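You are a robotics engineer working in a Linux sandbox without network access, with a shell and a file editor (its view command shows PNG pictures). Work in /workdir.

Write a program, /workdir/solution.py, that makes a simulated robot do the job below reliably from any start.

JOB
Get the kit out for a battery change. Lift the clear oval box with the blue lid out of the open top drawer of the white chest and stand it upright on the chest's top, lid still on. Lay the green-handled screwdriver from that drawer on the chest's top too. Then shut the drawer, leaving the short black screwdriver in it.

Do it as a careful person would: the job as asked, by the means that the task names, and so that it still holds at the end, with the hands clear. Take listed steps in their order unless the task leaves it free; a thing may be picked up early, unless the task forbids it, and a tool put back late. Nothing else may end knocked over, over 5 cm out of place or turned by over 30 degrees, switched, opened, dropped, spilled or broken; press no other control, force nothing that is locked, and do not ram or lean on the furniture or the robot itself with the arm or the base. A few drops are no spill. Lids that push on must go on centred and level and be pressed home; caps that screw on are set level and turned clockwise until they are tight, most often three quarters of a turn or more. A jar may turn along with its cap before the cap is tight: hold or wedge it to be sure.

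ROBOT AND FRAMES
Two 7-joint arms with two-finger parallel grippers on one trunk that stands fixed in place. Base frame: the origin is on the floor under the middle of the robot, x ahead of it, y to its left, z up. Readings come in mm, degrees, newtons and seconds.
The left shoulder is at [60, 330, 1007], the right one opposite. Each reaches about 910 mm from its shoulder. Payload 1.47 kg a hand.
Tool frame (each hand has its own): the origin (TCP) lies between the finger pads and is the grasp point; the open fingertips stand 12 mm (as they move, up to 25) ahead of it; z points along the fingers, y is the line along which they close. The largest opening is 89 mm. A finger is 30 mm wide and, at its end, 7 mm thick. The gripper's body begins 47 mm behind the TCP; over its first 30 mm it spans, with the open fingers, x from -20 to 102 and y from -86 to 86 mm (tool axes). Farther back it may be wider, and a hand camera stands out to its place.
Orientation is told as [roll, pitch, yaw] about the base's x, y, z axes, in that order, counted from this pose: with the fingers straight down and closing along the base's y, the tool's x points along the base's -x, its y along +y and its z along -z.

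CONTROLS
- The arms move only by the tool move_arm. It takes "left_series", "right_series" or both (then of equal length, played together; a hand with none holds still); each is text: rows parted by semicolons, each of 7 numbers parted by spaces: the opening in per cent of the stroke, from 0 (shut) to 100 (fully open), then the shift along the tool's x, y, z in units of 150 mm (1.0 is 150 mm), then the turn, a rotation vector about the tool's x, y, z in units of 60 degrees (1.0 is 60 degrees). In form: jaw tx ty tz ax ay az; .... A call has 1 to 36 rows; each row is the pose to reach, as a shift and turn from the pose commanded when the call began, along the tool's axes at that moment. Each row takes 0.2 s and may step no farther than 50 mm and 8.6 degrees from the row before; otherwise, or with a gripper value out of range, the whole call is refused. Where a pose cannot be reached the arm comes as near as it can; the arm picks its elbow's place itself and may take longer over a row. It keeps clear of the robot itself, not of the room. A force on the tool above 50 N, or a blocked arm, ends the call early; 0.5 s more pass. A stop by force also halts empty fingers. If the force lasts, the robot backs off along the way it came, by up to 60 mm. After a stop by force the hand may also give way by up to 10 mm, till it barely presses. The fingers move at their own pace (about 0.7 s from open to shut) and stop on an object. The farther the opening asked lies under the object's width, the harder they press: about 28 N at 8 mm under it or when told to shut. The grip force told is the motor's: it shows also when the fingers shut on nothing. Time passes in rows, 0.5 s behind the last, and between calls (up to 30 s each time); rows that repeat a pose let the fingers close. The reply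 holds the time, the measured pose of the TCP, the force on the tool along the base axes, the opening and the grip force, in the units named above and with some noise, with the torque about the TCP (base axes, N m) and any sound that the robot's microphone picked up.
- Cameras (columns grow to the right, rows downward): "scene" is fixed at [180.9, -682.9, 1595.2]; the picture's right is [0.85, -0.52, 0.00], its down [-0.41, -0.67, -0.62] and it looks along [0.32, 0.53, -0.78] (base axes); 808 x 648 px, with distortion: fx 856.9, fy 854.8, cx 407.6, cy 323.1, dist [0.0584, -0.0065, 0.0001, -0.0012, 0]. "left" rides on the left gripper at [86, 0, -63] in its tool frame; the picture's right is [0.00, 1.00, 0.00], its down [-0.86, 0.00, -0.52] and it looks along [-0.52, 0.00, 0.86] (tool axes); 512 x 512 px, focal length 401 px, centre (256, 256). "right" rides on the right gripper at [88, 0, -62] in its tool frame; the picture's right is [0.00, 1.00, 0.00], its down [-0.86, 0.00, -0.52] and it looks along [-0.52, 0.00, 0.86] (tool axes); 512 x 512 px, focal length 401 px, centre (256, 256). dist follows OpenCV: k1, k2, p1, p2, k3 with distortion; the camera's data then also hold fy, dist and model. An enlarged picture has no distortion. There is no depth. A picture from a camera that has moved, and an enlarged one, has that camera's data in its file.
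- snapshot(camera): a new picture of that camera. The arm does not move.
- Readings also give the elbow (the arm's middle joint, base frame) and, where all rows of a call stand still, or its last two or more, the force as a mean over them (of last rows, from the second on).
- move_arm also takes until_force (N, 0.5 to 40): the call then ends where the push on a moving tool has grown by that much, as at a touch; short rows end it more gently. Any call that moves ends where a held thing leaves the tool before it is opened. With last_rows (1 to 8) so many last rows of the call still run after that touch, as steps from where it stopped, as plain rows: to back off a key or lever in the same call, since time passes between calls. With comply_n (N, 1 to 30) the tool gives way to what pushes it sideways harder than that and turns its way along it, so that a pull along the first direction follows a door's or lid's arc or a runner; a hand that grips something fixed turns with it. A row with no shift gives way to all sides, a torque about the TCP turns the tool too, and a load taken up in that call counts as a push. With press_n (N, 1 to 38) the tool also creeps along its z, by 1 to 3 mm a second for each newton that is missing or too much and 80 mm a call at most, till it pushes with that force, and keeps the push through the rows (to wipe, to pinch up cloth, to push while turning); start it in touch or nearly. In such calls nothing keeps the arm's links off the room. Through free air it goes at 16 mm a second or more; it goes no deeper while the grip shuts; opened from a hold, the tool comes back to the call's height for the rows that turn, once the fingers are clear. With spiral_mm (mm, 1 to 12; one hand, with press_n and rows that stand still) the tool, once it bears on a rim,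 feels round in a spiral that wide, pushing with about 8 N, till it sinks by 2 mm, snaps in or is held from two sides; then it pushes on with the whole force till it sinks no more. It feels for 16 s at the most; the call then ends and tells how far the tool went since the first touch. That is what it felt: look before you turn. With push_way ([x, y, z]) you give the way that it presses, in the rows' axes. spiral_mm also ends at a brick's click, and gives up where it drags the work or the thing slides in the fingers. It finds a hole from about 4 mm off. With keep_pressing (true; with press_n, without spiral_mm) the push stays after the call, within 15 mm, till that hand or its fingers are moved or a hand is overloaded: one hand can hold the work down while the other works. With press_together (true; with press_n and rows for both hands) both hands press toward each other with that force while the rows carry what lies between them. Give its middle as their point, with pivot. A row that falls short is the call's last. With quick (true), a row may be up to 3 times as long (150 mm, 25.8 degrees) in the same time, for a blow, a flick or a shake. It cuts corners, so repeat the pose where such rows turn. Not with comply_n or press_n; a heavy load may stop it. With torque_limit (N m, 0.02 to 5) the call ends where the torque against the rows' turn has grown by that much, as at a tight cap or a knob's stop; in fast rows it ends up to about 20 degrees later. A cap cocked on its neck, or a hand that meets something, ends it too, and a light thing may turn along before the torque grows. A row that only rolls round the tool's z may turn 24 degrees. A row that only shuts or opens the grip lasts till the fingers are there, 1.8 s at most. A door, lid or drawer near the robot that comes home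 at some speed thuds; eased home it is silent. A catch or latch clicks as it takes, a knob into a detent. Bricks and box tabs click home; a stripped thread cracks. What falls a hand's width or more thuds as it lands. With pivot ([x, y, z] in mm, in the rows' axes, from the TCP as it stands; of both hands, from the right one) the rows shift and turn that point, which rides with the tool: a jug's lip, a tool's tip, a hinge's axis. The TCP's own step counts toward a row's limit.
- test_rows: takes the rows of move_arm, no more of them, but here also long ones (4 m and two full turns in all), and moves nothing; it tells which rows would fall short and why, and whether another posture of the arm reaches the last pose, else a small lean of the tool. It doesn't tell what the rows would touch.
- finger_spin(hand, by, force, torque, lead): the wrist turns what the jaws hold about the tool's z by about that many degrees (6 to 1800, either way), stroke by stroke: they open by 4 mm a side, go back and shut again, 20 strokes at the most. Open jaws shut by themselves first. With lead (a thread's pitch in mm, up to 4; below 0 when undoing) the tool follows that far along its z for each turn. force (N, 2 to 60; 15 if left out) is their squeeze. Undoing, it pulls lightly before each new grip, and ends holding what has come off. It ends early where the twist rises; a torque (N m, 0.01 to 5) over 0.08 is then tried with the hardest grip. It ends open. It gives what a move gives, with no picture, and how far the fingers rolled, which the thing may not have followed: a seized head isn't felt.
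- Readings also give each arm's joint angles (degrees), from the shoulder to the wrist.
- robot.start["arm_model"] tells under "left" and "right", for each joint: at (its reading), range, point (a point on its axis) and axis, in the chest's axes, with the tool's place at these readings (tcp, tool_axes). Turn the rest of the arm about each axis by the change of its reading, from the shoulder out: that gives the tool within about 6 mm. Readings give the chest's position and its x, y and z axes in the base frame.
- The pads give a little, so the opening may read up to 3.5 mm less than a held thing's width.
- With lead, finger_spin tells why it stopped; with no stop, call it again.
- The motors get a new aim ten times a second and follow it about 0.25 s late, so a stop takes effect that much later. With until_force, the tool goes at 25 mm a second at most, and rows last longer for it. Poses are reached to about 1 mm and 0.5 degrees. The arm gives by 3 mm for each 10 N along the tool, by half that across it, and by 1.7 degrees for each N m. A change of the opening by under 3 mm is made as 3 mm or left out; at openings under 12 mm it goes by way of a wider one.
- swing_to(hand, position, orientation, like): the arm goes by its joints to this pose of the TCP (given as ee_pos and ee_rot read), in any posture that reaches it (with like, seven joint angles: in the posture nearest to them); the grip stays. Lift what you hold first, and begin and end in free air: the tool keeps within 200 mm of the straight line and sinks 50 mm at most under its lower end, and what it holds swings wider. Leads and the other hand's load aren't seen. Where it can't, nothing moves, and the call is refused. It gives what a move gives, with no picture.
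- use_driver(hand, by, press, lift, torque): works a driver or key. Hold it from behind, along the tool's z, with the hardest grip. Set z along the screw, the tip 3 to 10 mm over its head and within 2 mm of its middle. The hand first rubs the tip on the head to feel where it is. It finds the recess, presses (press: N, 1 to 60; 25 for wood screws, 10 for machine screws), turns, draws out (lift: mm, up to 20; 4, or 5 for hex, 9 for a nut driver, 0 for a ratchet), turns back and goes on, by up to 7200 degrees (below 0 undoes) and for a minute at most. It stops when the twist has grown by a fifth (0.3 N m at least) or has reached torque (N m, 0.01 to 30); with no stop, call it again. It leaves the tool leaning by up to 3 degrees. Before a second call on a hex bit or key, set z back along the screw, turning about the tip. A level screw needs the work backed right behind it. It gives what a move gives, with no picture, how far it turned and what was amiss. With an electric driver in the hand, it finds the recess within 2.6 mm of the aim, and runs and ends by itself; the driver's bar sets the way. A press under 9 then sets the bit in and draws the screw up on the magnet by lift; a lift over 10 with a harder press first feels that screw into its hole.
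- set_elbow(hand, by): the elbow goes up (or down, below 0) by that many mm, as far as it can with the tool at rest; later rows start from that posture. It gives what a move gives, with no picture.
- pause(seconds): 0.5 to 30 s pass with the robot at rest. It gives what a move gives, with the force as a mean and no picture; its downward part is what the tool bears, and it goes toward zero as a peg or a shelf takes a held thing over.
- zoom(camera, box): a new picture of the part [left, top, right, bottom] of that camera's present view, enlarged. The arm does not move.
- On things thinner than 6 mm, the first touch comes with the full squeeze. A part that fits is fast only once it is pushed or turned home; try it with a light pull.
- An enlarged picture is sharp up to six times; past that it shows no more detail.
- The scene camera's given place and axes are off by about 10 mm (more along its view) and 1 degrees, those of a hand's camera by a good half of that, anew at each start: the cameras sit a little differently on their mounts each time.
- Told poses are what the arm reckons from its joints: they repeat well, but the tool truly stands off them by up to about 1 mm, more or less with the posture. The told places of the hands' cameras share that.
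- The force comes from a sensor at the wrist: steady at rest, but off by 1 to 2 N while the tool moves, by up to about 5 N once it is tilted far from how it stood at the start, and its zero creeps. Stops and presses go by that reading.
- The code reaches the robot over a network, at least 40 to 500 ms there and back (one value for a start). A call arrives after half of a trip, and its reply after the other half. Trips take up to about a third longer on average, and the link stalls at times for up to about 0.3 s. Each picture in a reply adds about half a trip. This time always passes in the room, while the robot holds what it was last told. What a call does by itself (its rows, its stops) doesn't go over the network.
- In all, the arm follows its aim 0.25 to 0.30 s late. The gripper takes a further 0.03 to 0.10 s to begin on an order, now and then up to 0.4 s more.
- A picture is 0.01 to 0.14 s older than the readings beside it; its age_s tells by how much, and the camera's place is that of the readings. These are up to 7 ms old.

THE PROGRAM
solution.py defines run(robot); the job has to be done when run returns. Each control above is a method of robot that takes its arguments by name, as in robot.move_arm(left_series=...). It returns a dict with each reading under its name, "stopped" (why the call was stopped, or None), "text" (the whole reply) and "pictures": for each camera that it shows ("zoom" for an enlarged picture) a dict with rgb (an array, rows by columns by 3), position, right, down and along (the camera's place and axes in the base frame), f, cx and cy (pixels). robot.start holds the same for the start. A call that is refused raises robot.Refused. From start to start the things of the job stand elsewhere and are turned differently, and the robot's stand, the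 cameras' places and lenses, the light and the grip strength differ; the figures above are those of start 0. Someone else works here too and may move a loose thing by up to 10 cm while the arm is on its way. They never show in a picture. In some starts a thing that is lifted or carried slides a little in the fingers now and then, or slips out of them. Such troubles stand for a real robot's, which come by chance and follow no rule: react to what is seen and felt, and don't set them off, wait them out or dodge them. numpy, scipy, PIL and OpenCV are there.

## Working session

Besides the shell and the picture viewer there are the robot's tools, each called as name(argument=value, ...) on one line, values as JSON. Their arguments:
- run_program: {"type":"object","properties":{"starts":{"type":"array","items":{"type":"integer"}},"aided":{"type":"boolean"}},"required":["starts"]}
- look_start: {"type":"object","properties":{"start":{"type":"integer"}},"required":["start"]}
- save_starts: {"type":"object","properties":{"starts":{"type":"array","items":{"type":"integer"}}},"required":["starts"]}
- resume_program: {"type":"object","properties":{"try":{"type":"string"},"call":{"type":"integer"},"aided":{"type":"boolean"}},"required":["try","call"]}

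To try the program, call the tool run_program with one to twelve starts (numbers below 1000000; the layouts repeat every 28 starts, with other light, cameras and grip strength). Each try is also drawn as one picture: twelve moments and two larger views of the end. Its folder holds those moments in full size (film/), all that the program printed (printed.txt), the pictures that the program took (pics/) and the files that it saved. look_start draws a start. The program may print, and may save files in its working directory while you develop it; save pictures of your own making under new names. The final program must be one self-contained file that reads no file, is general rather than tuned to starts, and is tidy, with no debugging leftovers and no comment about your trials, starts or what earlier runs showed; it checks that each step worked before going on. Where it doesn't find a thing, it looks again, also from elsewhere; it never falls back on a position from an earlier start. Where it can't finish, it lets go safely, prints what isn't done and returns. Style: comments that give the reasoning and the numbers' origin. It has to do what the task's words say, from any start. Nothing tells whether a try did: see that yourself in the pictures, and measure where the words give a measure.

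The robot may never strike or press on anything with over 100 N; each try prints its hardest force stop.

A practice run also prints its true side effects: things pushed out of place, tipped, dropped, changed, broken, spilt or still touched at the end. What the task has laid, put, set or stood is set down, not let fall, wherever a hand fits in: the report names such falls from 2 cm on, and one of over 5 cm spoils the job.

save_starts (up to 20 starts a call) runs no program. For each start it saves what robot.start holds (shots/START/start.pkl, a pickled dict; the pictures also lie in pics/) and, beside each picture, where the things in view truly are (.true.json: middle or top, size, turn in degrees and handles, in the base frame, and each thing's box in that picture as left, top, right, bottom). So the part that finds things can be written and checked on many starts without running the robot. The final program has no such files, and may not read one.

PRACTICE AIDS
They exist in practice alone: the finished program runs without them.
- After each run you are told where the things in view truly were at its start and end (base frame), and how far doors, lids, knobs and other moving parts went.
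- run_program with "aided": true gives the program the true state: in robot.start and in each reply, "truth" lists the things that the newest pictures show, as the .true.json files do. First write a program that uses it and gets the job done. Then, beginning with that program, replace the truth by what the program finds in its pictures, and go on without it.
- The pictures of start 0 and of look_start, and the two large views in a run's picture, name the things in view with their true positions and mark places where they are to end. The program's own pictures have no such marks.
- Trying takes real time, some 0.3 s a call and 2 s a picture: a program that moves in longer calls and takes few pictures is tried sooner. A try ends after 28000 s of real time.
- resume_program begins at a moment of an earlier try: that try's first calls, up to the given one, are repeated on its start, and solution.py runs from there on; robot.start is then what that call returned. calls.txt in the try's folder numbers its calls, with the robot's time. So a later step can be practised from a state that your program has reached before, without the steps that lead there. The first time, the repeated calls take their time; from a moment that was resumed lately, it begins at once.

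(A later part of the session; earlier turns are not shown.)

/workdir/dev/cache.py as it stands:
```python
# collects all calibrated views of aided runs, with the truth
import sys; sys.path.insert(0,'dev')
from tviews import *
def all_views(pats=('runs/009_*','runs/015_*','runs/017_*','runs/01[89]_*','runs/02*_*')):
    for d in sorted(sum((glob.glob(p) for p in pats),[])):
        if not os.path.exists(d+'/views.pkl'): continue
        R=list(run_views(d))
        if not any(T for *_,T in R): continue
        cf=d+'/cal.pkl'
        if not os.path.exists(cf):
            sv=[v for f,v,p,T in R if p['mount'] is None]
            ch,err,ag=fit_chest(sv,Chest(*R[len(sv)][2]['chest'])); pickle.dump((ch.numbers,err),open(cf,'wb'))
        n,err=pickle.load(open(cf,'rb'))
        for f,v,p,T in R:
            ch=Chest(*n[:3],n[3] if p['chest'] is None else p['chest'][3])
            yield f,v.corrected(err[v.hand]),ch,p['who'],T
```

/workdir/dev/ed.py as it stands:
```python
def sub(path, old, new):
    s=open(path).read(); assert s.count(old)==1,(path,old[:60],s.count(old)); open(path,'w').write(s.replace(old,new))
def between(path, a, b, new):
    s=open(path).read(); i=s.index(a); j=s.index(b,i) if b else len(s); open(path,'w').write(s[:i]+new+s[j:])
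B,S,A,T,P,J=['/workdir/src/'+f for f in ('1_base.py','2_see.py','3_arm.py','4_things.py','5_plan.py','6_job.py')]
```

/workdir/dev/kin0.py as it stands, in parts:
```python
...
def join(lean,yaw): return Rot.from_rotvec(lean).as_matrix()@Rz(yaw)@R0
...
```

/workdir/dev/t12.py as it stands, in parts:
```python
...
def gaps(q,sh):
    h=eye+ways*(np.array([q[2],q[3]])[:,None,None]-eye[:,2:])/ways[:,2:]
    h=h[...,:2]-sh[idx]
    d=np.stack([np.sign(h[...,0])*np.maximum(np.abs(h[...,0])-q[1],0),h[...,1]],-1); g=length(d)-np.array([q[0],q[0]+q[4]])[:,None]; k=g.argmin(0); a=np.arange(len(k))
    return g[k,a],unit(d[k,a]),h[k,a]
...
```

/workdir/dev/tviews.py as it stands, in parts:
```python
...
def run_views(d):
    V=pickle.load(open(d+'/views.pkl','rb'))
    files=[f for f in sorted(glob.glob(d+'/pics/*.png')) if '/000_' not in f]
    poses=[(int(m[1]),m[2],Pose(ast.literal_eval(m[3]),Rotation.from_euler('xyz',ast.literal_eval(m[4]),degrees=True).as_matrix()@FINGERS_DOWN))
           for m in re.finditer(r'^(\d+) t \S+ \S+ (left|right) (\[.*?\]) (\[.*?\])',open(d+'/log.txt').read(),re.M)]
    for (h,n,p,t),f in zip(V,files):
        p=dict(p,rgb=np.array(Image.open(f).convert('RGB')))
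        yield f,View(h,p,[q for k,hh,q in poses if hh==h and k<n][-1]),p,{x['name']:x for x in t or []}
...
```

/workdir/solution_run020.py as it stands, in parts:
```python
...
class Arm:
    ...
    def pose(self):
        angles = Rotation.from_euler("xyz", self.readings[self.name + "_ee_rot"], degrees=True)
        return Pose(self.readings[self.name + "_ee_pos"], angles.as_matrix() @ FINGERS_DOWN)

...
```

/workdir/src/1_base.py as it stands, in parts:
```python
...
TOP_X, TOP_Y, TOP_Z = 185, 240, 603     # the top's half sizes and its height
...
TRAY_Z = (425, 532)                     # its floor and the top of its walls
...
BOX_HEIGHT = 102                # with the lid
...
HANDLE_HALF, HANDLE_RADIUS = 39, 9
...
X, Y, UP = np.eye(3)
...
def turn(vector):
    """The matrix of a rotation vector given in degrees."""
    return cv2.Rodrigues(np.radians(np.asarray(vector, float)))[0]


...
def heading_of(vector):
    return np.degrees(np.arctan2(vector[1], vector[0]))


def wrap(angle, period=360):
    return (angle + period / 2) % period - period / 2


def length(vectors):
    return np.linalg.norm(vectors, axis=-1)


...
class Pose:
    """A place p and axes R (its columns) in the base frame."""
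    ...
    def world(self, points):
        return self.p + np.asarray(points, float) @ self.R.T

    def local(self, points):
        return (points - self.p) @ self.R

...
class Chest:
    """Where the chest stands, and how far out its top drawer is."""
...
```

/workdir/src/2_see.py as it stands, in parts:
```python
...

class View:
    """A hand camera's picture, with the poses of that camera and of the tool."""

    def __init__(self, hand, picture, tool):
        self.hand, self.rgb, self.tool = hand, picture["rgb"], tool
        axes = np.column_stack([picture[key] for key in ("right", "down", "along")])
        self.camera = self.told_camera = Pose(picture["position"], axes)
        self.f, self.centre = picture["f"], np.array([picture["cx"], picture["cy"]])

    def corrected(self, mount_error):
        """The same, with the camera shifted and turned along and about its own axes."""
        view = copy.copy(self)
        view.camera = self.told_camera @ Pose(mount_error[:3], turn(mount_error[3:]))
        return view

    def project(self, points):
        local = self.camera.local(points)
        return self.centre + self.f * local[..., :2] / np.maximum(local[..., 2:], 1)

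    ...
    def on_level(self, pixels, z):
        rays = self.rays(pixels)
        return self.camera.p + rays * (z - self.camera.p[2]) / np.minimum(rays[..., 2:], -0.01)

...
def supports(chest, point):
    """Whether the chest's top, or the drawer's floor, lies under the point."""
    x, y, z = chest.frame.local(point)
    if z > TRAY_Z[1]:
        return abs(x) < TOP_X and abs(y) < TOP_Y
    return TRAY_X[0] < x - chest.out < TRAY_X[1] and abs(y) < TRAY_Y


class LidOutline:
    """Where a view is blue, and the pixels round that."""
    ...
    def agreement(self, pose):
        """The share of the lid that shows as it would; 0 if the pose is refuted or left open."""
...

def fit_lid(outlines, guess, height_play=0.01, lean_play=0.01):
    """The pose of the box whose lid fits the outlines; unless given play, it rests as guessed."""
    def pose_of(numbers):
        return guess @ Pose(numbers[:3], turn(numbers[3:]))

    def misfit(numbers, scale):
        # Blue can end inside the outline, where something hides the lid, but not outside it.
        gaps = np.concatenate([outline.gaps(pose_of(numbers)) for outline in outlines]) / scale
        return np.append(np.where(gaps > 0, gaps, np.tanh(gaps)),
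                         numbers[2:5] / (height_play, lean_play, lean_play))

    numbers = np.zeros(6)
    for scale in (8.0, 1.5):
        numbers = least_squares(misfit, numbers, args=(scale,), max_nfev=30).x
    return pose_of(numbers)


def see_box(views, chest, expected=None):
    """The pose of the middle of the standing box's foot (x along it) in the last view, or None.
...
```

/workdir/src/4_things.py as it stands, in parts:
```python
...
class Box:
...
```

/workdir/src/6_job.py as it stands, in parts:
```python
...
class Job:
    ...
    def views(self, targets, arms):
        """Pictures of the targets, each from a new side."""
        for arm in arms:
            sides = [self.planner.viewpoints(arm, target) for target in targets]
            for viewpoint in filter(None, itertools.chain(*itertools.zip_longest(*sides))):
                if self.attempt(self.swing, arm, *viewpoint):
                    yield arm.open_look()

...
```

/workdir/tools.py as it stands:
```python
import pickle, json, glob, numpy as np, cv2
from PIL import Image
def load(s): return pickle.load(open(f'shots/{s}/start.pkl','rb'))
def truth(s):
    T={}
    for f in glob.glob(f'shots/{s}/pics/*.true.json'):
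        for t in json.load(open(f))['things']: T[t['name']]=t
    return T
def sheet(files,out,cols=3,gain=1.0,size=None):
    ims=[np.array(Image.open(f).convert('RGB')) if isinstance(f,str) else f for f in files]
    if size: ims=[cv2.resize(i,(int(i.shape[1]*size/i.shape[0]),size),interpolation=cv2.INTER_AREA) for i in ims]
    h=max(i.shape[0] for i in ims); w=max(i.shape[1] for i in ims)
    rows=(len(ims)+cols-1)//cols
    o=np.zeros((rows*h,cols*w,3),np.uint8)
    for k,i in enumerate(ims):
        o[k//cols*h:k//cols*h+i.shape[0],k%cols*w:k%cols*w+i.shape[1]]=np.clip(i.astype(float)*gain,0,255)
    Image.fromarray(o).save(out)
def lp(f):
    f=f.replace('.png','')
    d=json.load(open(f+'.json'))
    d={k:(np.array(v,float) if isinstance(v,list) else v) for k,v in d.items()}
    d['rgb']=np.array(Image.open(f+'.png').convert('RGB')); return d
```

View /workdir/runs/023_start20/film.png

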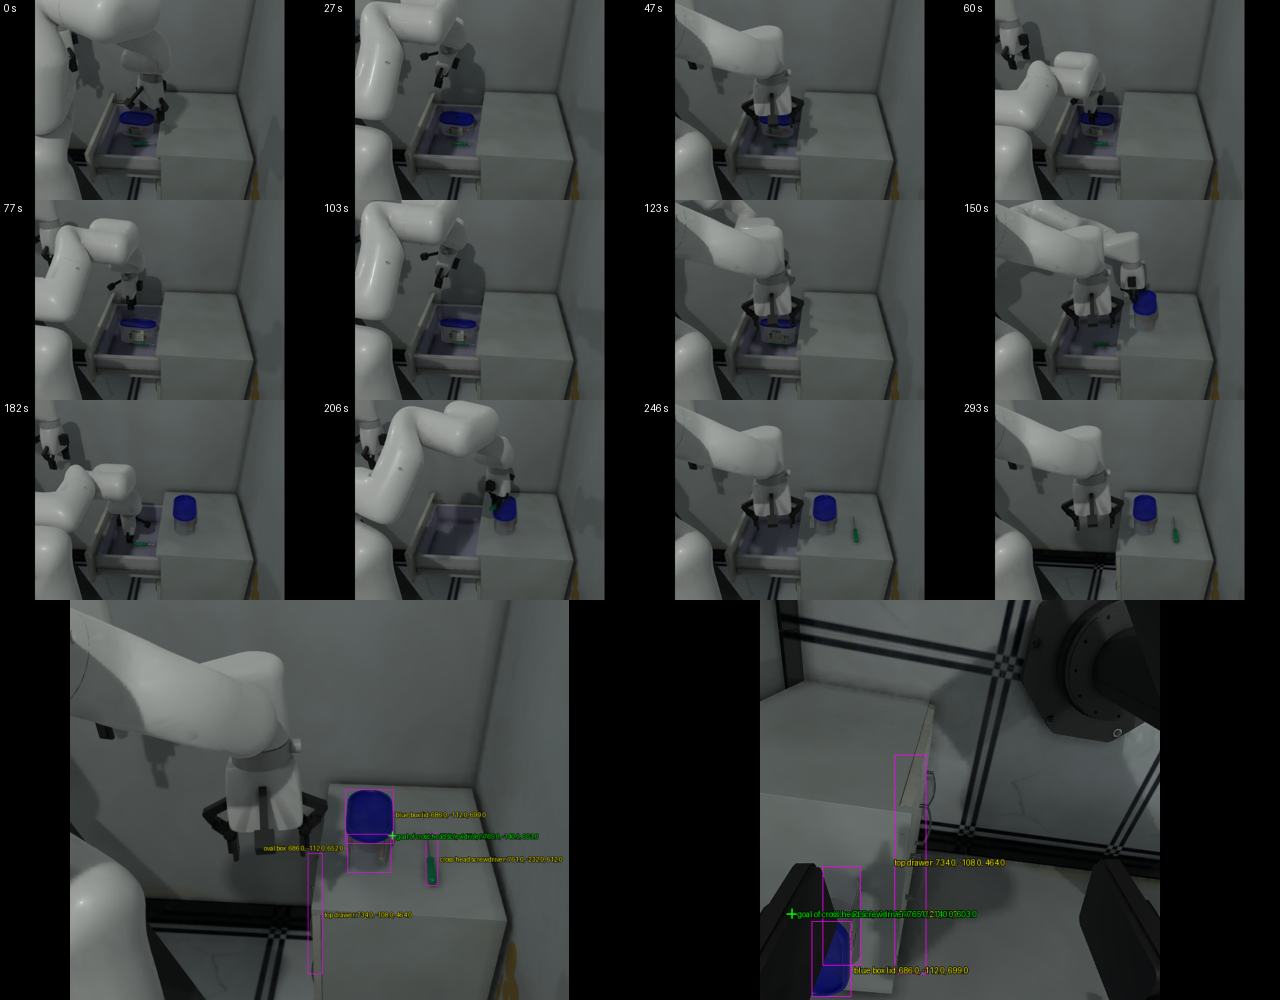

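```bash
cd /workdir && cat > dev/t13.py <<'EOF'
# close looks at the box: overlays
import sys; sys.path.insert(0,'dev')
from cache import *
ims=[]
for f,v,ch,who,T in all_views(['runs/015_start97','runs/015_start94','runs/022_start20','runs/023_*']):
    t=T.get('blue box lid')
    if 'take' not in who or not t or v.tool.p[2]<500: continue
    R=turn(UP*t['yaw'])@turn(-X*t['tilt']*(t['tilt']>3)); tp=Pose(t['centre'],R)@Pose(-96*UP,np.eye(3))
    s=see_box([v],ch,tp); o=LidOutline(v); im=np.clip(v.rgb*1.6,0,255).astype(np.uint8).copy()
    q=fit_lid([o],tp)
    print(f,s and tp.local(s.p),'local fit',tp.local(q.p),o.agreement(q),(np.abs(o.gaps(q))<2.5).sum(),(o.gaps(q)>3).sum(),len(o.rays),s and (np.abs(o.gaps(s))<2.5).sum())
    for p in o.pixels: cv2.circle(im,(int(p[0]),int(p[1])),1,(255,255,0),-1)
    for pose,c in((q,(0,255,0)),(s,(255,0,0))):
        if pose:
            for p in v.project(pose.world(Box.outline[1::2])): cv2.circle(im,(int(p[0]),int(p[1])),3,c,-1)
    ims.append(im)
sheet(ims,'/tmp/a.png',4,size=400)
EOF
sed -i "s/ {'truth.*//" runs/023_start20/log.txt; python3 dev/t13.py
```

```text
runs/015_start94/pics/029_right.png [ 0.1 -1.  -0. ] local fit [ 0.1 -1.  -0. ] 0.3674698795180723 180 0 352 180
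runs/015_start94/pics/035_right.png None local fit [-0.   0.6  0. ] 0.19879518072289157 198 0 385 None
runs/015_start94/pics/048_right.png [ 0.  -0.7 -0. ] local fit [ 0.  -0.7 -0. ] 0.3614457831325301 140 0 360 140
runs/015_start94/pics/059_left.png [ 3.3 -0.2 -0. ] local fit [ 3.3 -0.2 -0. ] 0.39156626506024095 162 0 337 162
runs/015_start94/pics/072_right.png [ 1.1  1.1 -0. ] local fit [ 1.1  1.1 -0. ] 0.4457831325301205 219 0 346 219
runs/015_start94/pics/078_right.png None local fit [ 1.4  1.  -0. ] 0.19879518072289157 165 0 344 None
runs/015_start97/pics/029_right.png [-1.5 -0.5 -0. ] local fit [-1.5 -0.5 -0. ] 0.5963855421686747 236 0 379 236
runs/015_start97/pics/034_right.png [ -5.2 -19.8   0. ] local fit [-1.3 -0.5 -0. ] 0.3855421686746988 186 0 277 188
runs/022_start20/pics/028_right.png [-0.4  0.5 -0. ] local fit [-0.4  0.5 -0. ] 0.4397590361445783 162 0 319 162
runs/022_start20/pics/034_right.png [-0.2  0.9 -0. ] local fit [-0.2  0.9 -0. ] 0.29518072289156627 136 0 299 136
runs/022_start20/pics/047_right.png [-0.6  0.3 -0. ] local fit [-0.6  0.3 -0. ] 0.4578313253012048 158 0 322 158
runs/022_start20/pics/053_right.png [-1.   2.8  0. ] local fit [-1.   2.8  0. ] 0.27710843373493976 147 0 294 147
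runs/023_start20/pics/072_left.png [-0.8 -0.4 -2.5] local fit [-4.2 -0.4 -0. ] 0.46987951807228917 206 0 315 208
runs/023_start20/pics/077_left.png [ 0.3 -2.4 -8.1] local fit [-3.8 -1.2 -0. ] 0.30120481927710846 174 0 320 187
```

View /tmp/a.png

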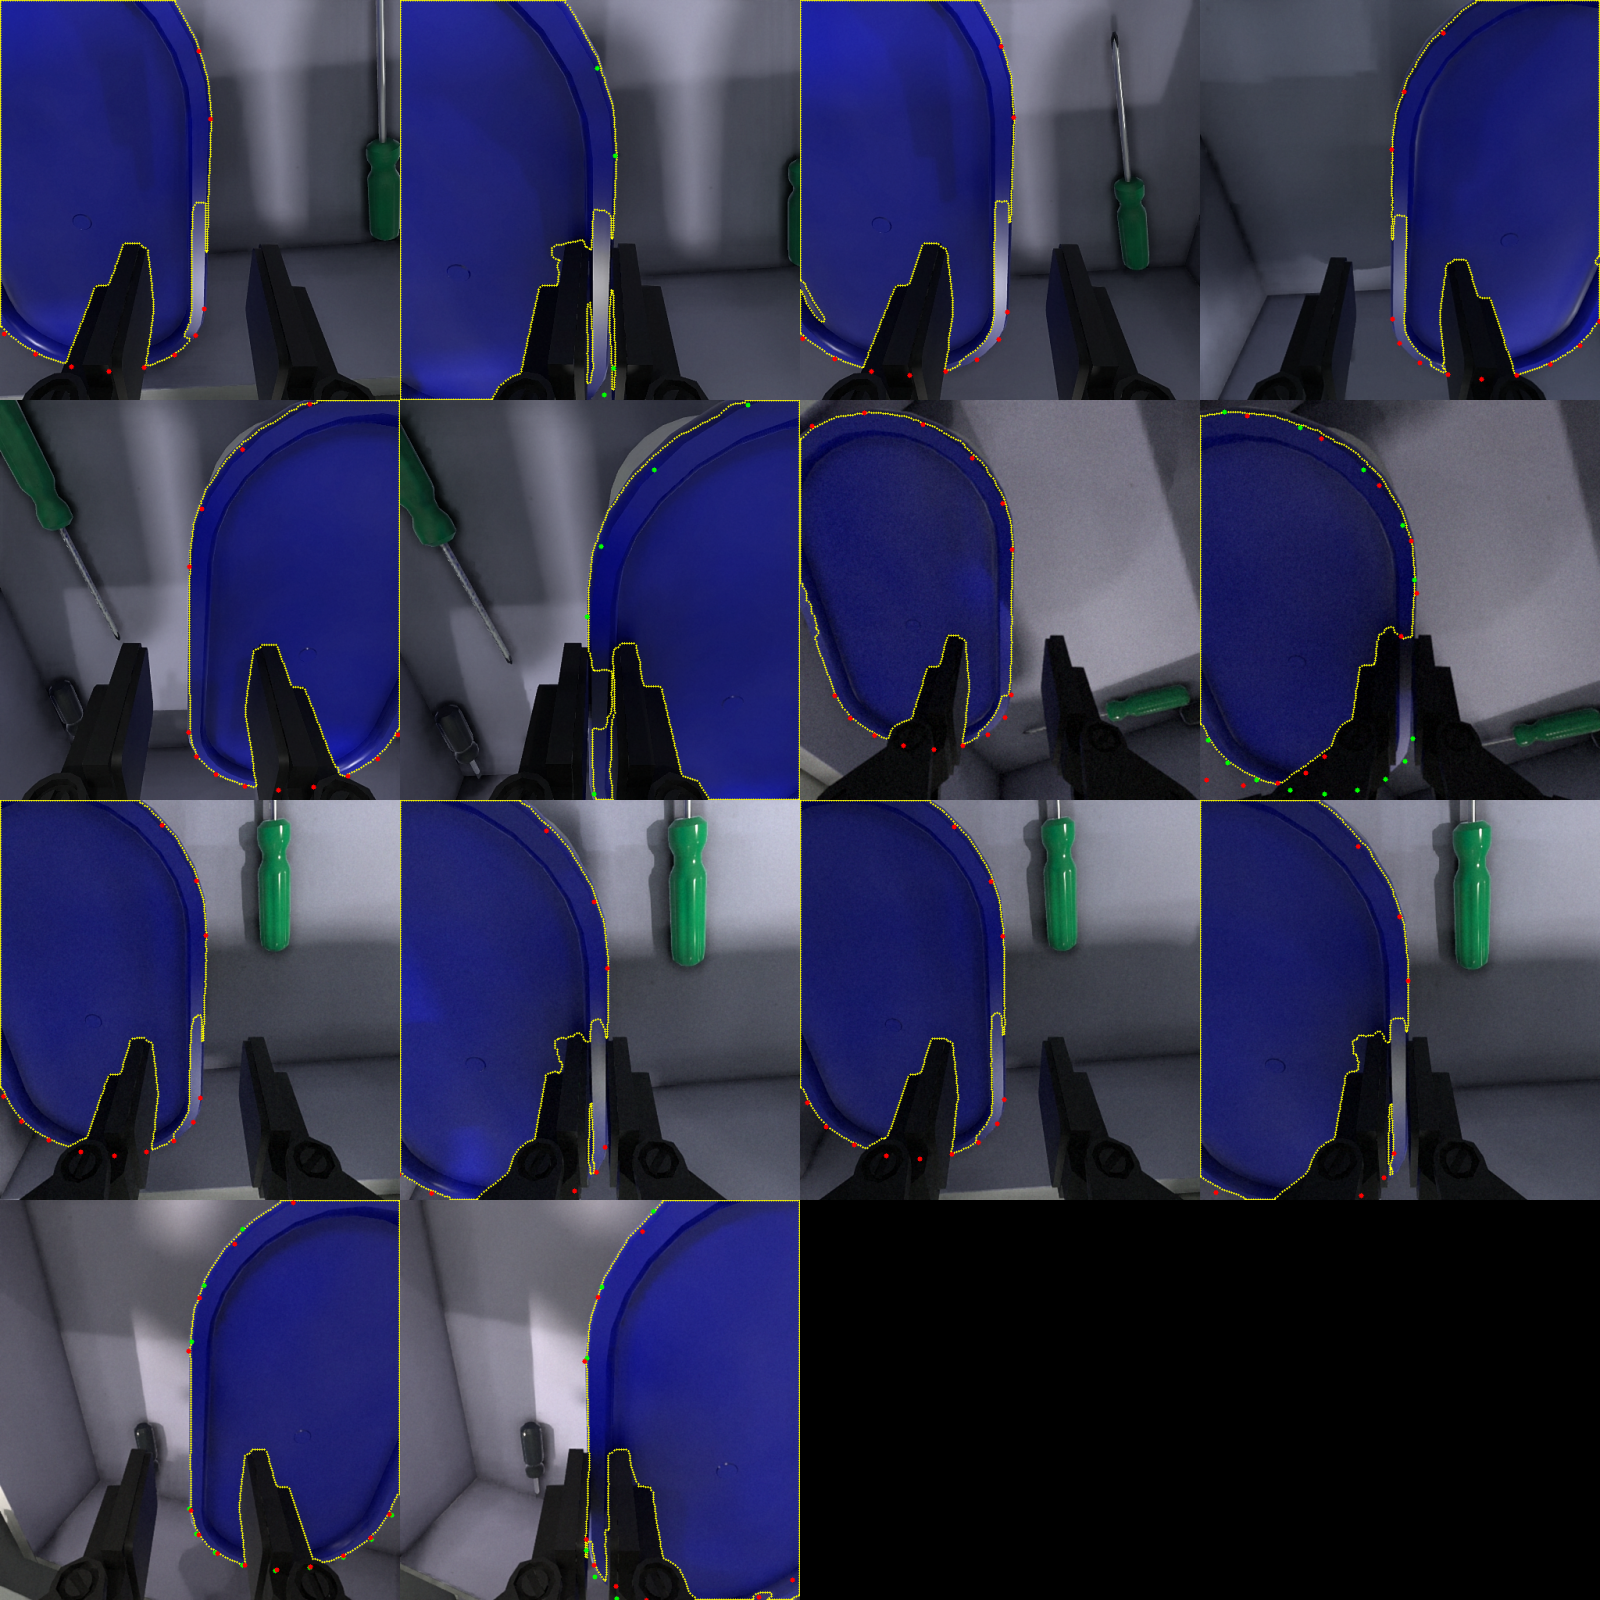

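```bash
cd /workdir && cat > dev/e9.py <<'EOF'
import sys; sys.path.insert(0,'dev')
from ed import *
between(S,'def see_box(','def tip_evidence','''def see_box(views, chest, expected=None):
    """The pose of the middle of the standing box's foot (x along it) in the last view, or None.

    Most of the lid must show, or a toppled box could pass; where it is
    expected, a glimpse will do. In the drawer it may lean on a screwdriver,
    which only a second view from elsewhere tells.
    """
    view, outline = views[-1], LidOutline(views[-1])
    if len(outline.rays) < 30:
        return None
    if expected:
        pose = fit_lid([outline], expected)
        return pose if outline.agreement(pose) > 0.15 else None
    earlier = [LidOutline(other) for other in views if length(other.camera.p - view.camera.p) > 90]
    second = [other for other in earlier if len(other.rays) > 70][-1:]      # half an outline
    found = []
    for level in (TOP_Z, TRAY_Z[0]) if second else (TOP_Z,):
        flat = view.on_level(outline.pixels, level + BOX_HEIGHT)[:, :2].astype(np.float32)
        middle, _, angle = cv2.minAreaRect(flat)
        for heading in angle + np.arange(0, 180, 45):
            guess, used = Pose((*middle, level), turn(UP * heading)), [outline, *second]
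            pose = fit_lid(used, guess, height_play=2, lean_play=5 if second else 0.01)
            # Within the fit's errors of 8 mm and 5 degrees, it stands flat.
            rise = pose.p[2] - level
            if abs(rise) < 8 and pose.R[2, 2] > np.cos(np.radians(5)):
                used, pose = [outline], fit_lid([outline], guess)
            if (-8 < rise < 2 * HANDLE_RADIUS + 8 and supports(chest, pose.p)
                    and outline.agreement(pose) > 0.6 and used[-1].agreement(pose) > 0.3):
                found.append(pose)
    return max(found, key=outline.agreement, default=None)


''')
EOF
python3 dev/e9.py; cat > dev/t14.py <<'EOF'
import sys; sys.path.insert(0,'dev')
from tviews import *
R=list(run_views('runs/023_start20'))
f,v,p,T=[r for r in R if '072_' in r[0]][0]; v=v.corrected(p['mount'])
e=Pose([549.9,89.4,438],Rotation.from_euler('xyz',[-19.5,0.9,-48.3],degrees=True).as_matrix())
s=see_box([v],Chest(*p['chest']),e); print(s.p,heading_of(s.R[:,0]),e.local(s.p))
# all pairs of the far views of the leaning box in the failed try
mount={r[1].hand:r[2]['mount'] for r in R if r[2]['mount'] is not None}; ch=Chest(*p['chest'])
V=[]
for n in ('043_right','046_right','048_right','051_right','053_right','056_right','058_right','061_right','064_right','066_right'):
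    h=n[4:]; V.append((n,View(h,lp(f'runs/020_start20/pics/{n}'),None).corrected(mount[h])))
V+=[(r[0][-13:],r[1].corrected(mount[r[1].hand])) for r in R[:6]]
for n,a in V:
    row=[]
    for m,b in V:
        s=see_box([b,a],ch)
        row.append('     -    ' if not s else '%4.1f/%4.1f '%(np.degrees(np.arccos(min(1,s.R[2,2]))),length(s.world(96*UP)-[577,109,530])))
    print(n[:9].ljust(9),''.join(row))
EOF
python3 dev/t14.py; python3 dev/t10.py 'runs/009_*' 'runs/01[5789]_*' 'runs/022_*'
```

```text
[551.6  87.9 437.9] -47.784396742140984 [2.3 0.3 0. ]
043_right      -    17.6/ 2.2 19.0/ 1.9      -    18.0/ 3.1 18.4/ 1.7 17.6/ 4.0 18.4/ 1.6 19.1/ 2.0 18.0/ 2.7 16.8/ 6.6 18.3/ 2.9 17.5/ 2.1      -    18.2/ 2.7 19.2/ 2.5 
046_right 17.6/ 2.2      -    18.4/ 4.0 17.9/ 2.5 17.0/ 7.1 18.0/ 3.2 16.8/ 5.0 18.1/ 2.2 18.4/ 4.7 17.1/ 3.7 17.7/ 3.3 17.5/ 4.4      -    18.1/ 2.0  9.5/ 4.8 18.1/ 5.7 
048_right 19.0/ 1.9 18.4/ 4.0      -    19.0/ 2.1 18.6/ 3.8 18.5/ 1.7      -    18.6/ 1.7 18.4/11.1 18.5/ 3.0 19.2/ 2.8 18.5/ 3.9 18.3/ 3.9 19.0/ 1.8      -    19.0/ 4.3 
051_right      -    17.9/ 2.5 19.0/ 2.1      -    18.0/ 3.8 18.3/ 1.9 17.9/ 4.1 18.4/ 1.7 19.1/ 2.2 18.2/ 2.8 17.4/ 7.3 18.3/ 3.1 17.7/ 2.4      -     9.1/ 6.6 19.2/ 2.8 
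053_right 18.0/ 3.1 17.0/ 7.1 18.6/ 3.8 18.0/ 3.8      -    18.2/ 2.1 16.9/ 7.1 18.2/ 2.2 17.2/ 8.0 17.4/ 4.3 18.3/ 3.6 17.1/ 4.8 17.0/ 6.9 18.1/ 3.3  8.2/ 7.5 18.2/ 5.4 
056_right 18.4/ 1.7 18.0/ 3.2 18.5/ 1.7 18.3/ 1.9 18.2/ 2.1      -    18.0/ 2.8 18.2/ 1.8 17.9/ 3.5 18.0/ 2.6 17.9/ 2.9 17.6/ 5.1 18.0/ 3.0 18.4/ 1.6 13.5/ 4.6      -    
058_right      -         -         -         -         -         -         -         -         -         -         -         -         -         -         -         -    
061_right 18.4/ 1.6 18.1/ 2.2 18.6/ 1.7 18.4/ 1.7 18.2/ 2.2 18.2/ 1.8 18.0/ 2.4      -    18.4/ 1.4 18.2/ 1.9 17.5/ 3.4      -    18.0/ 2.1 18.4/ 1.5      -    18.8/ 2.0 
064_right 19.1/ 2.0 18.4/ 4.7 18.4/11.1 19.1/ 2.2      -    18.0/ 3.4      -    18.4/ 1.4      -    18.7/ 3.1 19.4/ 2.8 19.1/ 3.7 18.2/ 4.5 19.2/ 1.8      -    19.1/ 4.3 
066_right 18.0/ 2.7 17.1/ 3.7 18.5/ 3.0 18.2/ 2.8 17.4/ 4.3 18.0/ 2.6 16.0/ 4.9 18.2/ 1.9 18.7/ 3.1      -    17.6/ 2.8 17.1/ 4.5 17.1/ 3.7 18.5/ 2.5      -    18.6/ 4.1 
/050_left 16.8/ 6.6 17.7/ 3.3 19.2/ 2.8 17.4/ 7.1 18.3/ 3.6 17.9/ 2.9 19.4/ 4.3 17.5/ 3.4 19.4/ 2.8 17.6/ 2.8      -    17.8/ 3.6 17.5/ 3.3 17.6/ 7.0      -    19.4/ 3.1 
051_right      -         -         -         -         -         -         -         -         -         -         -         -         -    19.9/ 1.8      -         -    
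053_right 17.5/ 2.1      -    18.3/ 3.9 17.7/ 2.4 17.0/ 6.9 18.0/ 3.0 16.9/ 4.5 18.0/ 2.1 18.2/ 4.5 17.1/ 3.7 17.5/ 3.3 17.3/ 4.3      -    18.0/ 1.9 10.1/ 4.5 18.0/ 5.6 
056_right      -    18.1/ 2.0 19.0/ 1.7      -    18.1/ 3.3 18.4/ 1.6 18.2/ 3.6 18.4/ 1.5 19.2/ 1.8 18.5/ 2.5 17.6/ 7.0 19.9/ 1.8 18.0/ 1.9      -     9.3/ 6.6 19.3/ 2.4 
/060_left 18.2/ 2.7  9.5/ 4.8 16.0/ 4.2  8.9/ 6.6  8.2/ 7.5 13.5/ 4.6 13.6/ 6.0  9.9/ 6.2 16.5/ 4.6      -    14.4/ 6.9 15.4/ 5.2  9.9/ 4.6  9.5/ 6.6      -    15.8/ 4.6 
/063_left 19.2/ 2.5 18.1/ 5.7 19.0/ 4.3 19.2/ 2.8 18.2/ 5.4      -    18.4/ 5.4 18.8/ 2.0 19.1/ 4.3 18.6/ 4.1 19.4/ 3.1 18.8/ 4.1 18.0/ 5.6 19.3/ 2.4 15.8/ 4.6      -    
runs/018_start127/pics/072_right.png r/take/g/look_closer/look tilt 73 [-14.   -9.5  27.   -8.5 -73. ]
runs/018_start127/pics/239_right.png r/take/g/look_closer/look tilt 73 [ 25.7  -6.1  27.   -0.9 -73. ]
runs/018_start127/pics/291_right.png r/take/g/look_closer/look tilt 73 [-13.6 -10.2  27.   -9.1 -73. ]
runs/018_start127/pics/500_right.png r/take/g/look_closer/look tilt 73 [-18.  -13.5  27.   -0.9 -73. ]
glimpse,tilted,visible,seen (False, False, False, False) 146
glimpse,tilted,visible,seen (False, False, False, True) 85
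glimpse,tilted,visible,seen (False, False, True, False) 38
glimpse,tilted,visible,seen (False, False, True, True) 240
glimpse,tilted,visible,seen (False, True, False, False) 32
glimpse,tilted,visible,seen (False, True, True, False) 181
glimpse,tilted,visible,seen (True, False, False, False) 13
glimpse,tilted,visible,seen (True, False, False, True) 80
glimpse,tilted,visible,seen (True, True, False, False) 13
glimpse,tilted,visible,seen (True, True, False, True) 4
glimpse,tilted,visible,seen (True, True, True, False) 2
time 965 mean [0.2] sd [0.1] max [0.5]
(False, False) 325 mean [-0.5  0.2 -0.   0.1  0. ] sd [1.4 1.2 0.  0.4 0. ] max [5.5 4.  0.  2.  0. ]
(True, False) 80 mean [-0.4  0.3 -0.3 -0.5 -0.2] sd [1.6 1.8 0.5 1.4 0.4] max [4.  5.3 1.  5.3 1. ]
(True, True) 4 mean [ -5.   -9.8  27.   -4.8 -73. ] sd [17.8  2.6  0.   4.   0. ] max [25.7 13.5 27.   9.1 73. ]
[('runs/009_start10/pics/007_left.png', False, 1), ('runs/009_start12/pics/011_right.png', False, 1), ('runs/009_start13/pics/010_right.png', False, 1), ('runs/009_start14/pics/010_right.png', False, 1), ('runs/009_start29/pics/011_right.png', False, 1), ('runs/009_start30/pics/011_right.png', False, 1), ('runs/009_start31/pics/010_right.png', False, 1), ('runs/009_start32/pics/010_right.png', False, 1), ('runs/009_start9/pics/011_right.png', False, 1), ('runs/015_start87/pics/011_right.png', False, 1), ('runs/015_start88/pics/010_right.png', False, 1), ('runs/015_start90/pics/011_right.png', False, 1), ('runs/015_start91/pics/007_left.png', False, 1), ('runs/015_start94/pics/007_left.png', False, 1), ('runs/015_start97/pics/010_right.png', False, 1), ('runs/017_start115/pics/011_right.png', False, 1), ('runs/017_start115/pics/099_right.png', True, 4), ('runs/017_start115/pics/103_right.png', True, 4), ('runs/017_start116/pics/011_right.png',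 False, 1), ('runs/017_start116/pics/030_right.png', True, 5), ('runs/017_start116/pics/045_right.png', True, 6), ('runs/017_start117/pics/010_right.png', False, 1), ('runs/017_start118/pics/010_right.png', False, 1), ('runs/017_start119/pics/007_left.png', False, 1), ('runs/017_start122/pics/007_left.png', False, 1), ('runs/017_start122/pics/044_right.png', False, 1), ('runs/017_start125/pics/011_right.png', False, 1), ('runs/017_start125/pics/050_right.png', False, 1), ('runs/018_start112/pics/011_right.png', False, 1), ('runs/018_start112/pics/045_left.png', False, 1), ('runs/018_start116/pics/011_right.png', False, 1), ('runs/018_start116/pics/035_right.png', True, 0), ('runs/018_start117/pics/011_right.png', False, 1), ('runs/018_start119/pics/007_left.png', False, 1), ('runs/018_start120/pics/011_right.png', False, 1), ('runs/018_start120/pics/033_left.png', True, 5), ('runs/018_start120/pics/045_left.png', False, 1), ('runs/018_start120/pics/101_right.png', True, 4), ('runs/018_start120/pics/105_right.png', True, 4), ('runs/018_start122/pics/007_left.png', False, 1), ('runs/018_start122/pics/096_right.png', True, 4), ('runs/018_start122/pics/101_right.png', True, 4), ('runs/018_start125/pics/010_right.png', False, 1), ('runs/019_start123/pics/014_right.png', False, 1), ('runs/019_start123/pics/081_left.png', True, 18), ('runs/019_start124/pics/034_right.png', False, 1), ('runs/019_start124/pics/083_right.png', True, 13), ('runs/022_start20/pics/010_right.png', False, 1), ('runs/022_start20/pics/042_right.png', False, 1), ('runs/022_start20/pics/053_right.png', True, 1), ('runs/022_start23/pics/010_right.png', False, 1)]
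```

```bash
cd /workdir && cat > dev/t15.py <<'EOF'
import sys; sys.path.insert(0,'dev')
from cache import *
from collections import defaultdict
E=defaultdict(list); rng=np.random.default_rng(0); ims=[]
for f,v,ch,who,T in all_views(['runs/009_*','runs/01[5789]_*','runs/022_*']):
    t=T.get('blue box lid')
    if 'take' not in who or not t or t['tilt']>3: continue
    z=425 if t['centre'][2]<600 else 603
    tp=Pose([*t['centre'][:2],z],turn(UP*t['yaw'])); l=tp.local(v.tool.p)
    if abs(abs(l[1])-47)>12 or abs(l[0])>35 or not 110<l[2]<160: continue
    stage='before' if l[2]>135 else 'after'; bad=False
    for k in range(4):
        exp=tp@Pose([*rng.normal(0,3,2),0],turn(UP*rng.normal(0,1.5)))
        s=see_box([v],ch,exp)
        if not s: E[stage,'miss'].append([1]); print('miss',stage,f); bad=True; continue
        e=np.append(tp.local(s.p)[:2],wrap(heading_of(s.R[:,0])-t['yaw'],180)); E[stage].append(e)
        if np.abs(e).max()>4: print(stage,f,e); bad=True
    if bad: ims.append(f)
for k,e in E.items(): e=np.array(e); print(k,len(e),'mean',e.mean(0),'sd',e.std(0),'max',np.abs(e).max(0))
if ims: sheet(ims[:12],'/tmp/a.png',4,gain=1.5,size=350)
EOF
python3 dev/t15.py
```

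```text
before runs/009_start30/pics/028_left.png [ 4.4 -1.6 -0.6]
before runs/009_start30/pics/028_left.png [ 4.4 -1.6 -0.6]
before runs/009_start30/pics/028_left.png [ 4.4 -1.6 -0.6]
before runs/009_start30/pics/028_left.png [ 4.4 -1.6 -0.6]
after runs/015_start87/pics/033_left.png [ 1.2 -0.  -4.7]
after runs/015_start87/pics/033_left.png [ 1.2 -0.  -4.7]
after runs/015_start87/pics/033_left.png [ 1.2 -0.  -4.7]
after runs/015_start87/pics/033_left.png [ 1.2 -0.  -4.7]
after runs/015_start90/pics/033_left.png [ 4.2  1.8 -1.5]
after runs/015_start90/pics/033_left.png [ 4.2  1.8 -1.5]
after runs/015_start90/pics/033_left.png [ 4.2  1.8 -1.5]
after runs/015_start90/pics/033_left.png [ 4.2  1.8 -1.5]
after runs/017_start115/pics/033_left.png [-4.2 -0.3 -5.2]
after runs/017_start115/pics/033_left.png [-4.2 -0.3 -5.2]
after runs/017_start115/pics/033_left.png [-4.2 -0.3 -5.2]
after runs/017_start115/pics/033_left.png [-4.2 -0.3 -5.2]
miss after runs/017_start116/pics/045_right.png
miss after runs/017_start116/pics/045_right.png
miss after runs/017_start116/pics/045_right.png
miss after runs/017_start116/pics/045_right.png
after runs/017_start117/pics/032_left.png [-3.6  3.6 -4.1]
after runs/017_start117/pics/032_left.png [-3.6  3.6 -4.1]
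after runs/017_start117/pics/032_left.png [-3.6  3.6 -4.1]
after runs/017_start117/pics/032_left.png [-3.6  3.6 -4.1]
miss after runs/018_start116/pics/035_right.png
miss after runs/018_start116/pics/035_right.png
miss after runs/018_start116/pics/035_right.png
miss after runs/018_start116/pics/035_right.png
after runs/018_start117/pics/033_left.png [-4.   3.7 -5.3]
after runs/018_start117/pics/033_left.png [-4.   3.7 -5.3]
after runs/018_start117/pics/033_left.png [-4.   3.7 -5.3]
after runs/018_start117/pics/033_left.png [-4.   3.7 -5.3]
miss after runs/018_start120/pics/033_left.png
miss after runs/018_start120/pics/033_left.png
miss after runs/018_start120/pics/033_left.png
miss after runs/018_start120/pics/033_left.png
after runs/018_start122/pics/035_right.png [-0.5 -3.  -4.5]
after runs/018_start122/pics/035_right.png [-0.5 -3.  -4.5]
after runs/018_start122/pics/035_right.png [-0.5 -3.  -4.5]
after runs/018_start122/pics/035_right.png [-0.5 -3.  -4.5]
miss after runs/019_start123/pics/081_left.png
miss after runs/019_start123/pics/081_left.png
miss after runs/019_start123/pics/081_left.png
miss after runs/019_start123/pics/081_left.png
miss after runs/019_start124/pics/083_right.png
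miss after runs/019_start124/pics/083_right.png
miss after runs/019_start124/pics/083_right.png
miss after runs/019_start124/pics/083_right.png
miss after runs/022_start20/pics/053_right.png
miss after runs/022_start20/pics/053_right.png
miss after runs/022_start20/pics/053_right.png
miss after runs/022_start20/pics/053_right.png
before 200 mean [ 0.2 -0.5 -0.1] sd [1.7 1.5 0.5] max [4.4 3.4 1. ]
after 120 mean [ 0.3 -0.5 -1.2] sd [1.9 2.  2. ] max [4.2 3.7 5.3]
('after', 'miss') 24 mean [1.] sd [0.] max [1]
```

```bash
cd /workdir && cat >> dev/t14.py <<'EOF'
D=dict(V); a=[v for n,v in V if '060' in n][0]; b=D['046_right']; oa,ob=LidOutline(a),LidOutline(b)
s=see_box([b,a],ch); t=fit_lid([oa,ob],e,2,5); ims=[]
for q in (s,t): print(np.degrees(np.arccos(q.R[2,2])),[(o.agreement(q),np.tanh(o.gaps(q)/1.5).std()) for o in (oa,ob)])
for o in (oa,ob):
    im=cv2.resize(np.clip(o.view.rgb*1.6,0,255).astype(np.uint8),None,fx=2,fy=2)
    for p in o.pixels*2: cv2.circle(im,(int(p[0]),int(p[1])),1,(255,255,0),-1)
    for pose,c in((e,(0,255,0)),(s,(255,0,0))):
        for p in o.view.project(pose.world(Box.outline[1::2]))*2: cv2.circle(im,(int(p[0]),int(p[1])),2,c,-1)
    c=(o.pixels.mean(0)*2).astype(int); ims.append(im[max(c[1]-250,0):c[1]+250,max(c[0]-250,0):c[0]+250])
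sheet(ims,'/tmp/a.png',2)
EOF
sed -i 's/^for n,a in V:/for n,a in V[:int(sys.argv[1])]:/' dev/t14.py; python3 dev/t14.py 0
```

```text
[551.6  87.9 437.9] -47.784396742140984 [2.3 0.3 0. ]
9.469388526323375 [(np.float64(0.9879518072289156), np.float64(0.42449305544644733)), (np.float64(0.7125), np.float64(0.5719049639443159))]
18.68254741030474 [(np.float64(0.8765432098765432), np.float64(0.5191633739939834)), (np.float64(1.0), np.float64(0.42683136559264767))]
```

View /tmp/a.png

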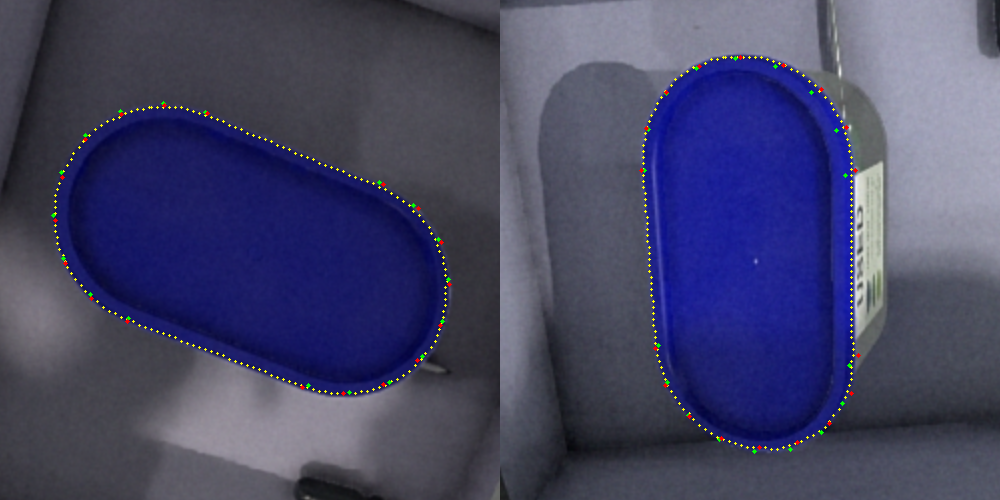

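```bash
cd /workdir && cat > dev/e10.py <<'EOF'
import sys; sys.path.insert(0,'dev')
from ed import *
between(S,'''    found = []
    for level in (TOP_Z''','def tip_evidence','''    best_share, best = 0, None
    for level in (TOP_Z, TRAY_Z[0]) if second else (TOP_Z,):
        patch = view.on_level(outline.pixels, level + BOX_HEIGHT)[:, :2].astype(np.float32)
        middle, _, angle = cv2.minAreaRect(patch)
        for heading in angle + np.arange(0, 180, 45):
            guess = Pose((*middle, level), turn(UP * heading))
            pose = fit_lid([outline, *second], guess, 2, 5 if second else NO_PLAY)
            shares = [each.agreement(pose) for each in (outline, *second)]
            rise = pose.p[2] - level
            if (sum(shares) > best_share and shares[0] > 0.6 and shares[-1] > 0.3
                    and -8 < rise < 2 * HANDLE_RADIUS + 8 and supports(chest, pose.p)):
                # Within the fit's errors of 8 mm and 5 degrees, it stands flat.
                flat = rise < 8 and pose.R[2, 2] > np.cos(np.radians(5))
                best_share, best = sum(shares), fit_lid([outline], guess) if flat else pose
    return best


''')
sub(S,'''def fit_lid(outlines, guess, height_play=0.01, lean_play=0.01):
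    """The pose of the box whose lid fits the outlines; unless given play, it rests as guessed."""
''','''def fit_lid(outlines, guess, height_play=NO_PLAY, lean_play=NO_PLAY):
    """The pose of the box whose lid fits the outlines.

    Leaving the guess's height or lean by its play weighs as much as one ill-fitting pixel.
    """
''')
sub(S,'''
class View:''','''
NO_PLAY = 0.01      # pins a number in a fit


class View:''')
EOF
python3 dev/e10.py; python3 dev/t14.py 20 | cut -c1-175;  python3 dev/t10.py 'runs/009_*' 'runs/01[5789]_*' 'runs/022_*' | cut -c1-200
```

```text
[551.6  87.9 437.9] -47.784396742140984 [2.3 0.3 0. ]
043_right      -    17.6/ 2.2 19.0/ 1.9      -    18.0/ 3.1 18.4/ 1.7 17.6/ 4.0 18.4/ 1.6 19.1/ 2.0 18.0/ 2.7 16.8/ 6.6 18.6/ 2.7 17.5/ 2.1      -    18.2/ 2.7 19.2/ 2.5 
046_right 17.6/ 2.2      -    18.4/ 4.0 17.9/ 2.5 17.0/ 7.1 18.0/ 3.2 16.8/ 5.0 18.1/ 2.2 18.4/ 4.7 17.1/ 3.7 17.7/ 3.3 17.5/ 4.4      -    18.1/ 2.0  9.5/ 4.8 18.1/ 5.7 
048_right 19.0/ 1.9 18.4/ 4.0      -    19.0/ 2.1 18.6/ 3.8 18.5/ 1.7      -    18.6/ 1.7 18.4/11.1 18.5/ 3.0 19.2/ 2.8 18.5/ 3.9 18.3/ 3.9 19.0/ 1.8      -    19.0/ 4.3 
051_right      -    17.9/ 2.5 19.0/ 2.1      -    18.0/ 3.8 18.3/ 1.9 17.9/ 4.1 18.4/ 1.7 19.1/ 2.2 18.2/ 2.8 17.4/ 7.1 18.3/ 3.1 17.7/ 2.4      -     9.1/ 6.6 19.2/ 2.8 
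053_right 18.0/ 3.1 17.0/ 7.1 18.6/ 3.8 18.0/ 3.8      -    18.2/ 2.1 16.9/ 7.1 18.2/ 2.2 17.3/ 7.9 17.4/ 4.3 18.3/ 3.6 17.1/ 4.8 17.0/ 6.9 18.1/ 3.3  8.2/ 7.5 18.2/ 5.4 
056_right 18.4/ 1.7 18.0/ 3.2 18.5/ 1.7 18.3/ 1.9 18.2/ 2.1      -    18.0/ 2.8 18.2/ 1.8 18.0/ 3.4 18.0/ 2.6 17.9/ 2.9 17.6/ 5.1 18.0/ 3.0 18.4/ 1.6 13.5/ 4.6      -    
058_right      -         -         -         -         -         -         -         -         -         -         -         -         -         -         -         -    
061_right 18.4/ 1.6 18.1/ 2.2 18.6/ 1.7 18.4/ 1.7 18.2/ 2.2 18.2/ 1.8 18.0/ 2.4      -    18.4/ 1.4 18.2/ 1.9 17.5/ 3.4      -    18.0/ 2.1 18.4/ 1.5      -    18.8/ 2.0 
064_right 19.1/ 2.0 18.4/ 4.7 18.4/11.1 19.1/ 2.2      -    18.0/ 3.4      -    18.4/ 1.4      -    18.7/ 3.1 19.4/ 2.8 19.1/ 3.6 18.2/ 4.5 19.2/ 1.8      -    19.1/ 4.3 
066_right 18.0/ 2.7 17.1/ 3.7 18.5/ 3.0 18.2/ 2.8 17.4/ 4.3 18.0/ 2.6 16.0/ 4.9 18.2/ 1.9 18.7/ 3.1      -    17.6/ 2.8 17.1/ 4.5 17.1/ 3.7 18.5/ 2.5      -    18.6/ 4.1 
/050_left 16.8/ 6.6 17.7/ 3.3 19.2/ 2.8 17.4/ 7.1 18.3/ 3.6 17.9/ 2.9 19.4/ 4.3 17.5/ 3.4 19.4/ 2.8 17.6/ 2.8      -    17.9/ 3.5 17.5/ 3.3 17.6/ 7.0      -    19.4/ 3.1 
051_right      -         -         -         -         -         -         -         -         -         -         -         -         -    19.9/ 1.8      -         -    
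053_right 17.5/ 2.1      -    18.3/ 3.9 17.7/ 2.4 17.0/ 6.9 18.0/ 3.0 16.9/ 4.5 18.0/ 2.1 18.2/ 4.5 17.1/ 3.7 17.5/ 3.3 17.3/ 4.3      -    18.0/ 1.9 10.1/ 4.5 18.0/ 5.6 
056_right      -    18.1/ 2.0 19.0/ 1.7      -    18.1/ 3.3 18.4/ 1.6 18.2/ 3.6 18.4/ 1.5 19.2/ 1.8 18.5/ 2.5 17.6/ 7.0 19.9/ 1.8 18.0/ 1.9      -     9.5/ 6.6 19.3/ 2.4 
/060_left 18.2/ 2.7  9.5/ 4.8 16.0/ 4.2  9.1/ 6.6  8.2/ 7.5 13.5/ 4.6 13.6/ 6.0 10.2/ 6.1 16.5/ 4.6      -    14.4/ 6.9 15.5/ 5.1 10.1/ 4.5  9.5/ 6.6      -    15.8/ 4.6 
/063_left 19.2/ 2.5 18.1/ 5.7 19.0/ 4.3 19.2/ 2.8 18.2/ 5.4      -    18.4/ 5.4 18.8/ 2.0 19.1/ 4.3 18.6/ 4.1 19.4/ 3.1 18.8/ 4.1 18.0/ 5.6 19.3/ 2.4 15.8/ 4.6      -    
9.469388526323375 [(np.float64(0.9879518072289156), np.float64(0.42449305544644733)), (np.float64(0.7125), np.float64(0.5719049639443159))]
18.68254741030474 [(np.float64(0.8765432098765432), np.float64(0.5191633739939834)), (np.float64(1.0), np.float64(0.42683136559264767))]
runs/018_start127/pics/072_right.png r/take/g/look_closer/look tilt 73 [-14.   -9.5  27.   -8.5 -73. ]
runs/018_start127/pics/239_right.png r/take/g/look_closer/look tilt 73 [ 25.7  -6.1  27.   -0.9 -73. ]
runs/018_start127/pics/291_right.png r/take/g/look_closer/look tilt 73 [-13.6 -10.2  27.   -9.1 -73. ]
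runs/018_start127/pics/500_right.png r/take/g/look_closer/look tilt 73 [-18.  -13.5  27.   -0.9 -73. ]
glimpse,tilted,visible,seen (False, False, False, False) 145
glimpse,tilted,visible,seen (False, False, False, True) 86
glimpse,tilted,visible,seen (False, False, True, False) 44
glimpse,tilted,visible,seen (False, False, True, True) 234
glimpse,tilted,visible,seen (False, True, False, False) 32
glimpse,tilted,visible,seen (False, True, True, False) 181
glimpse,tilted,visible,seen (True, False, False, False) 13
glimpse,tilted,visible,seen (True, False, False, True) 80
glimpse,tilted,visible,seen (True, True, False, False) 13
glimpse,tilted,visible,seen (True, True, False, True) 4
glimpse,tilted,visible,seen (True, True, True, False) 2
time 965 mean [0.2] sd [0.1] max [0.4]
(False, False) 320 mean [-0.5  0.2 -0.   0.1  0. ] sd [1.5 1.2 0.  0.5 0. ] max [5.6 4.  0.  2.  0. ]
(True, False) 80 mean [-0.4  0.3 -0.3 -0.5 -0.2] sd [1.6 1.8 0.5 1.4 0.4] max [4.  5.3 1.  5.3 1. ]
(True, True) 4 mean [ -5.   -9.8  27.   -4.8 -73. ] sd [17.8  2.6  0.   4.   0. ] max [25.7 13.5 27.   9.1 73. ]
[('runs/009_start10/pics/007_left.png', False, 1), ('runs/009_start12/pics/011_right.png', False, 1), ('runs/009_start13/pics/010_right.png', False, 1), ('runs/009_start14/pics/010_right.png', False, 
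```

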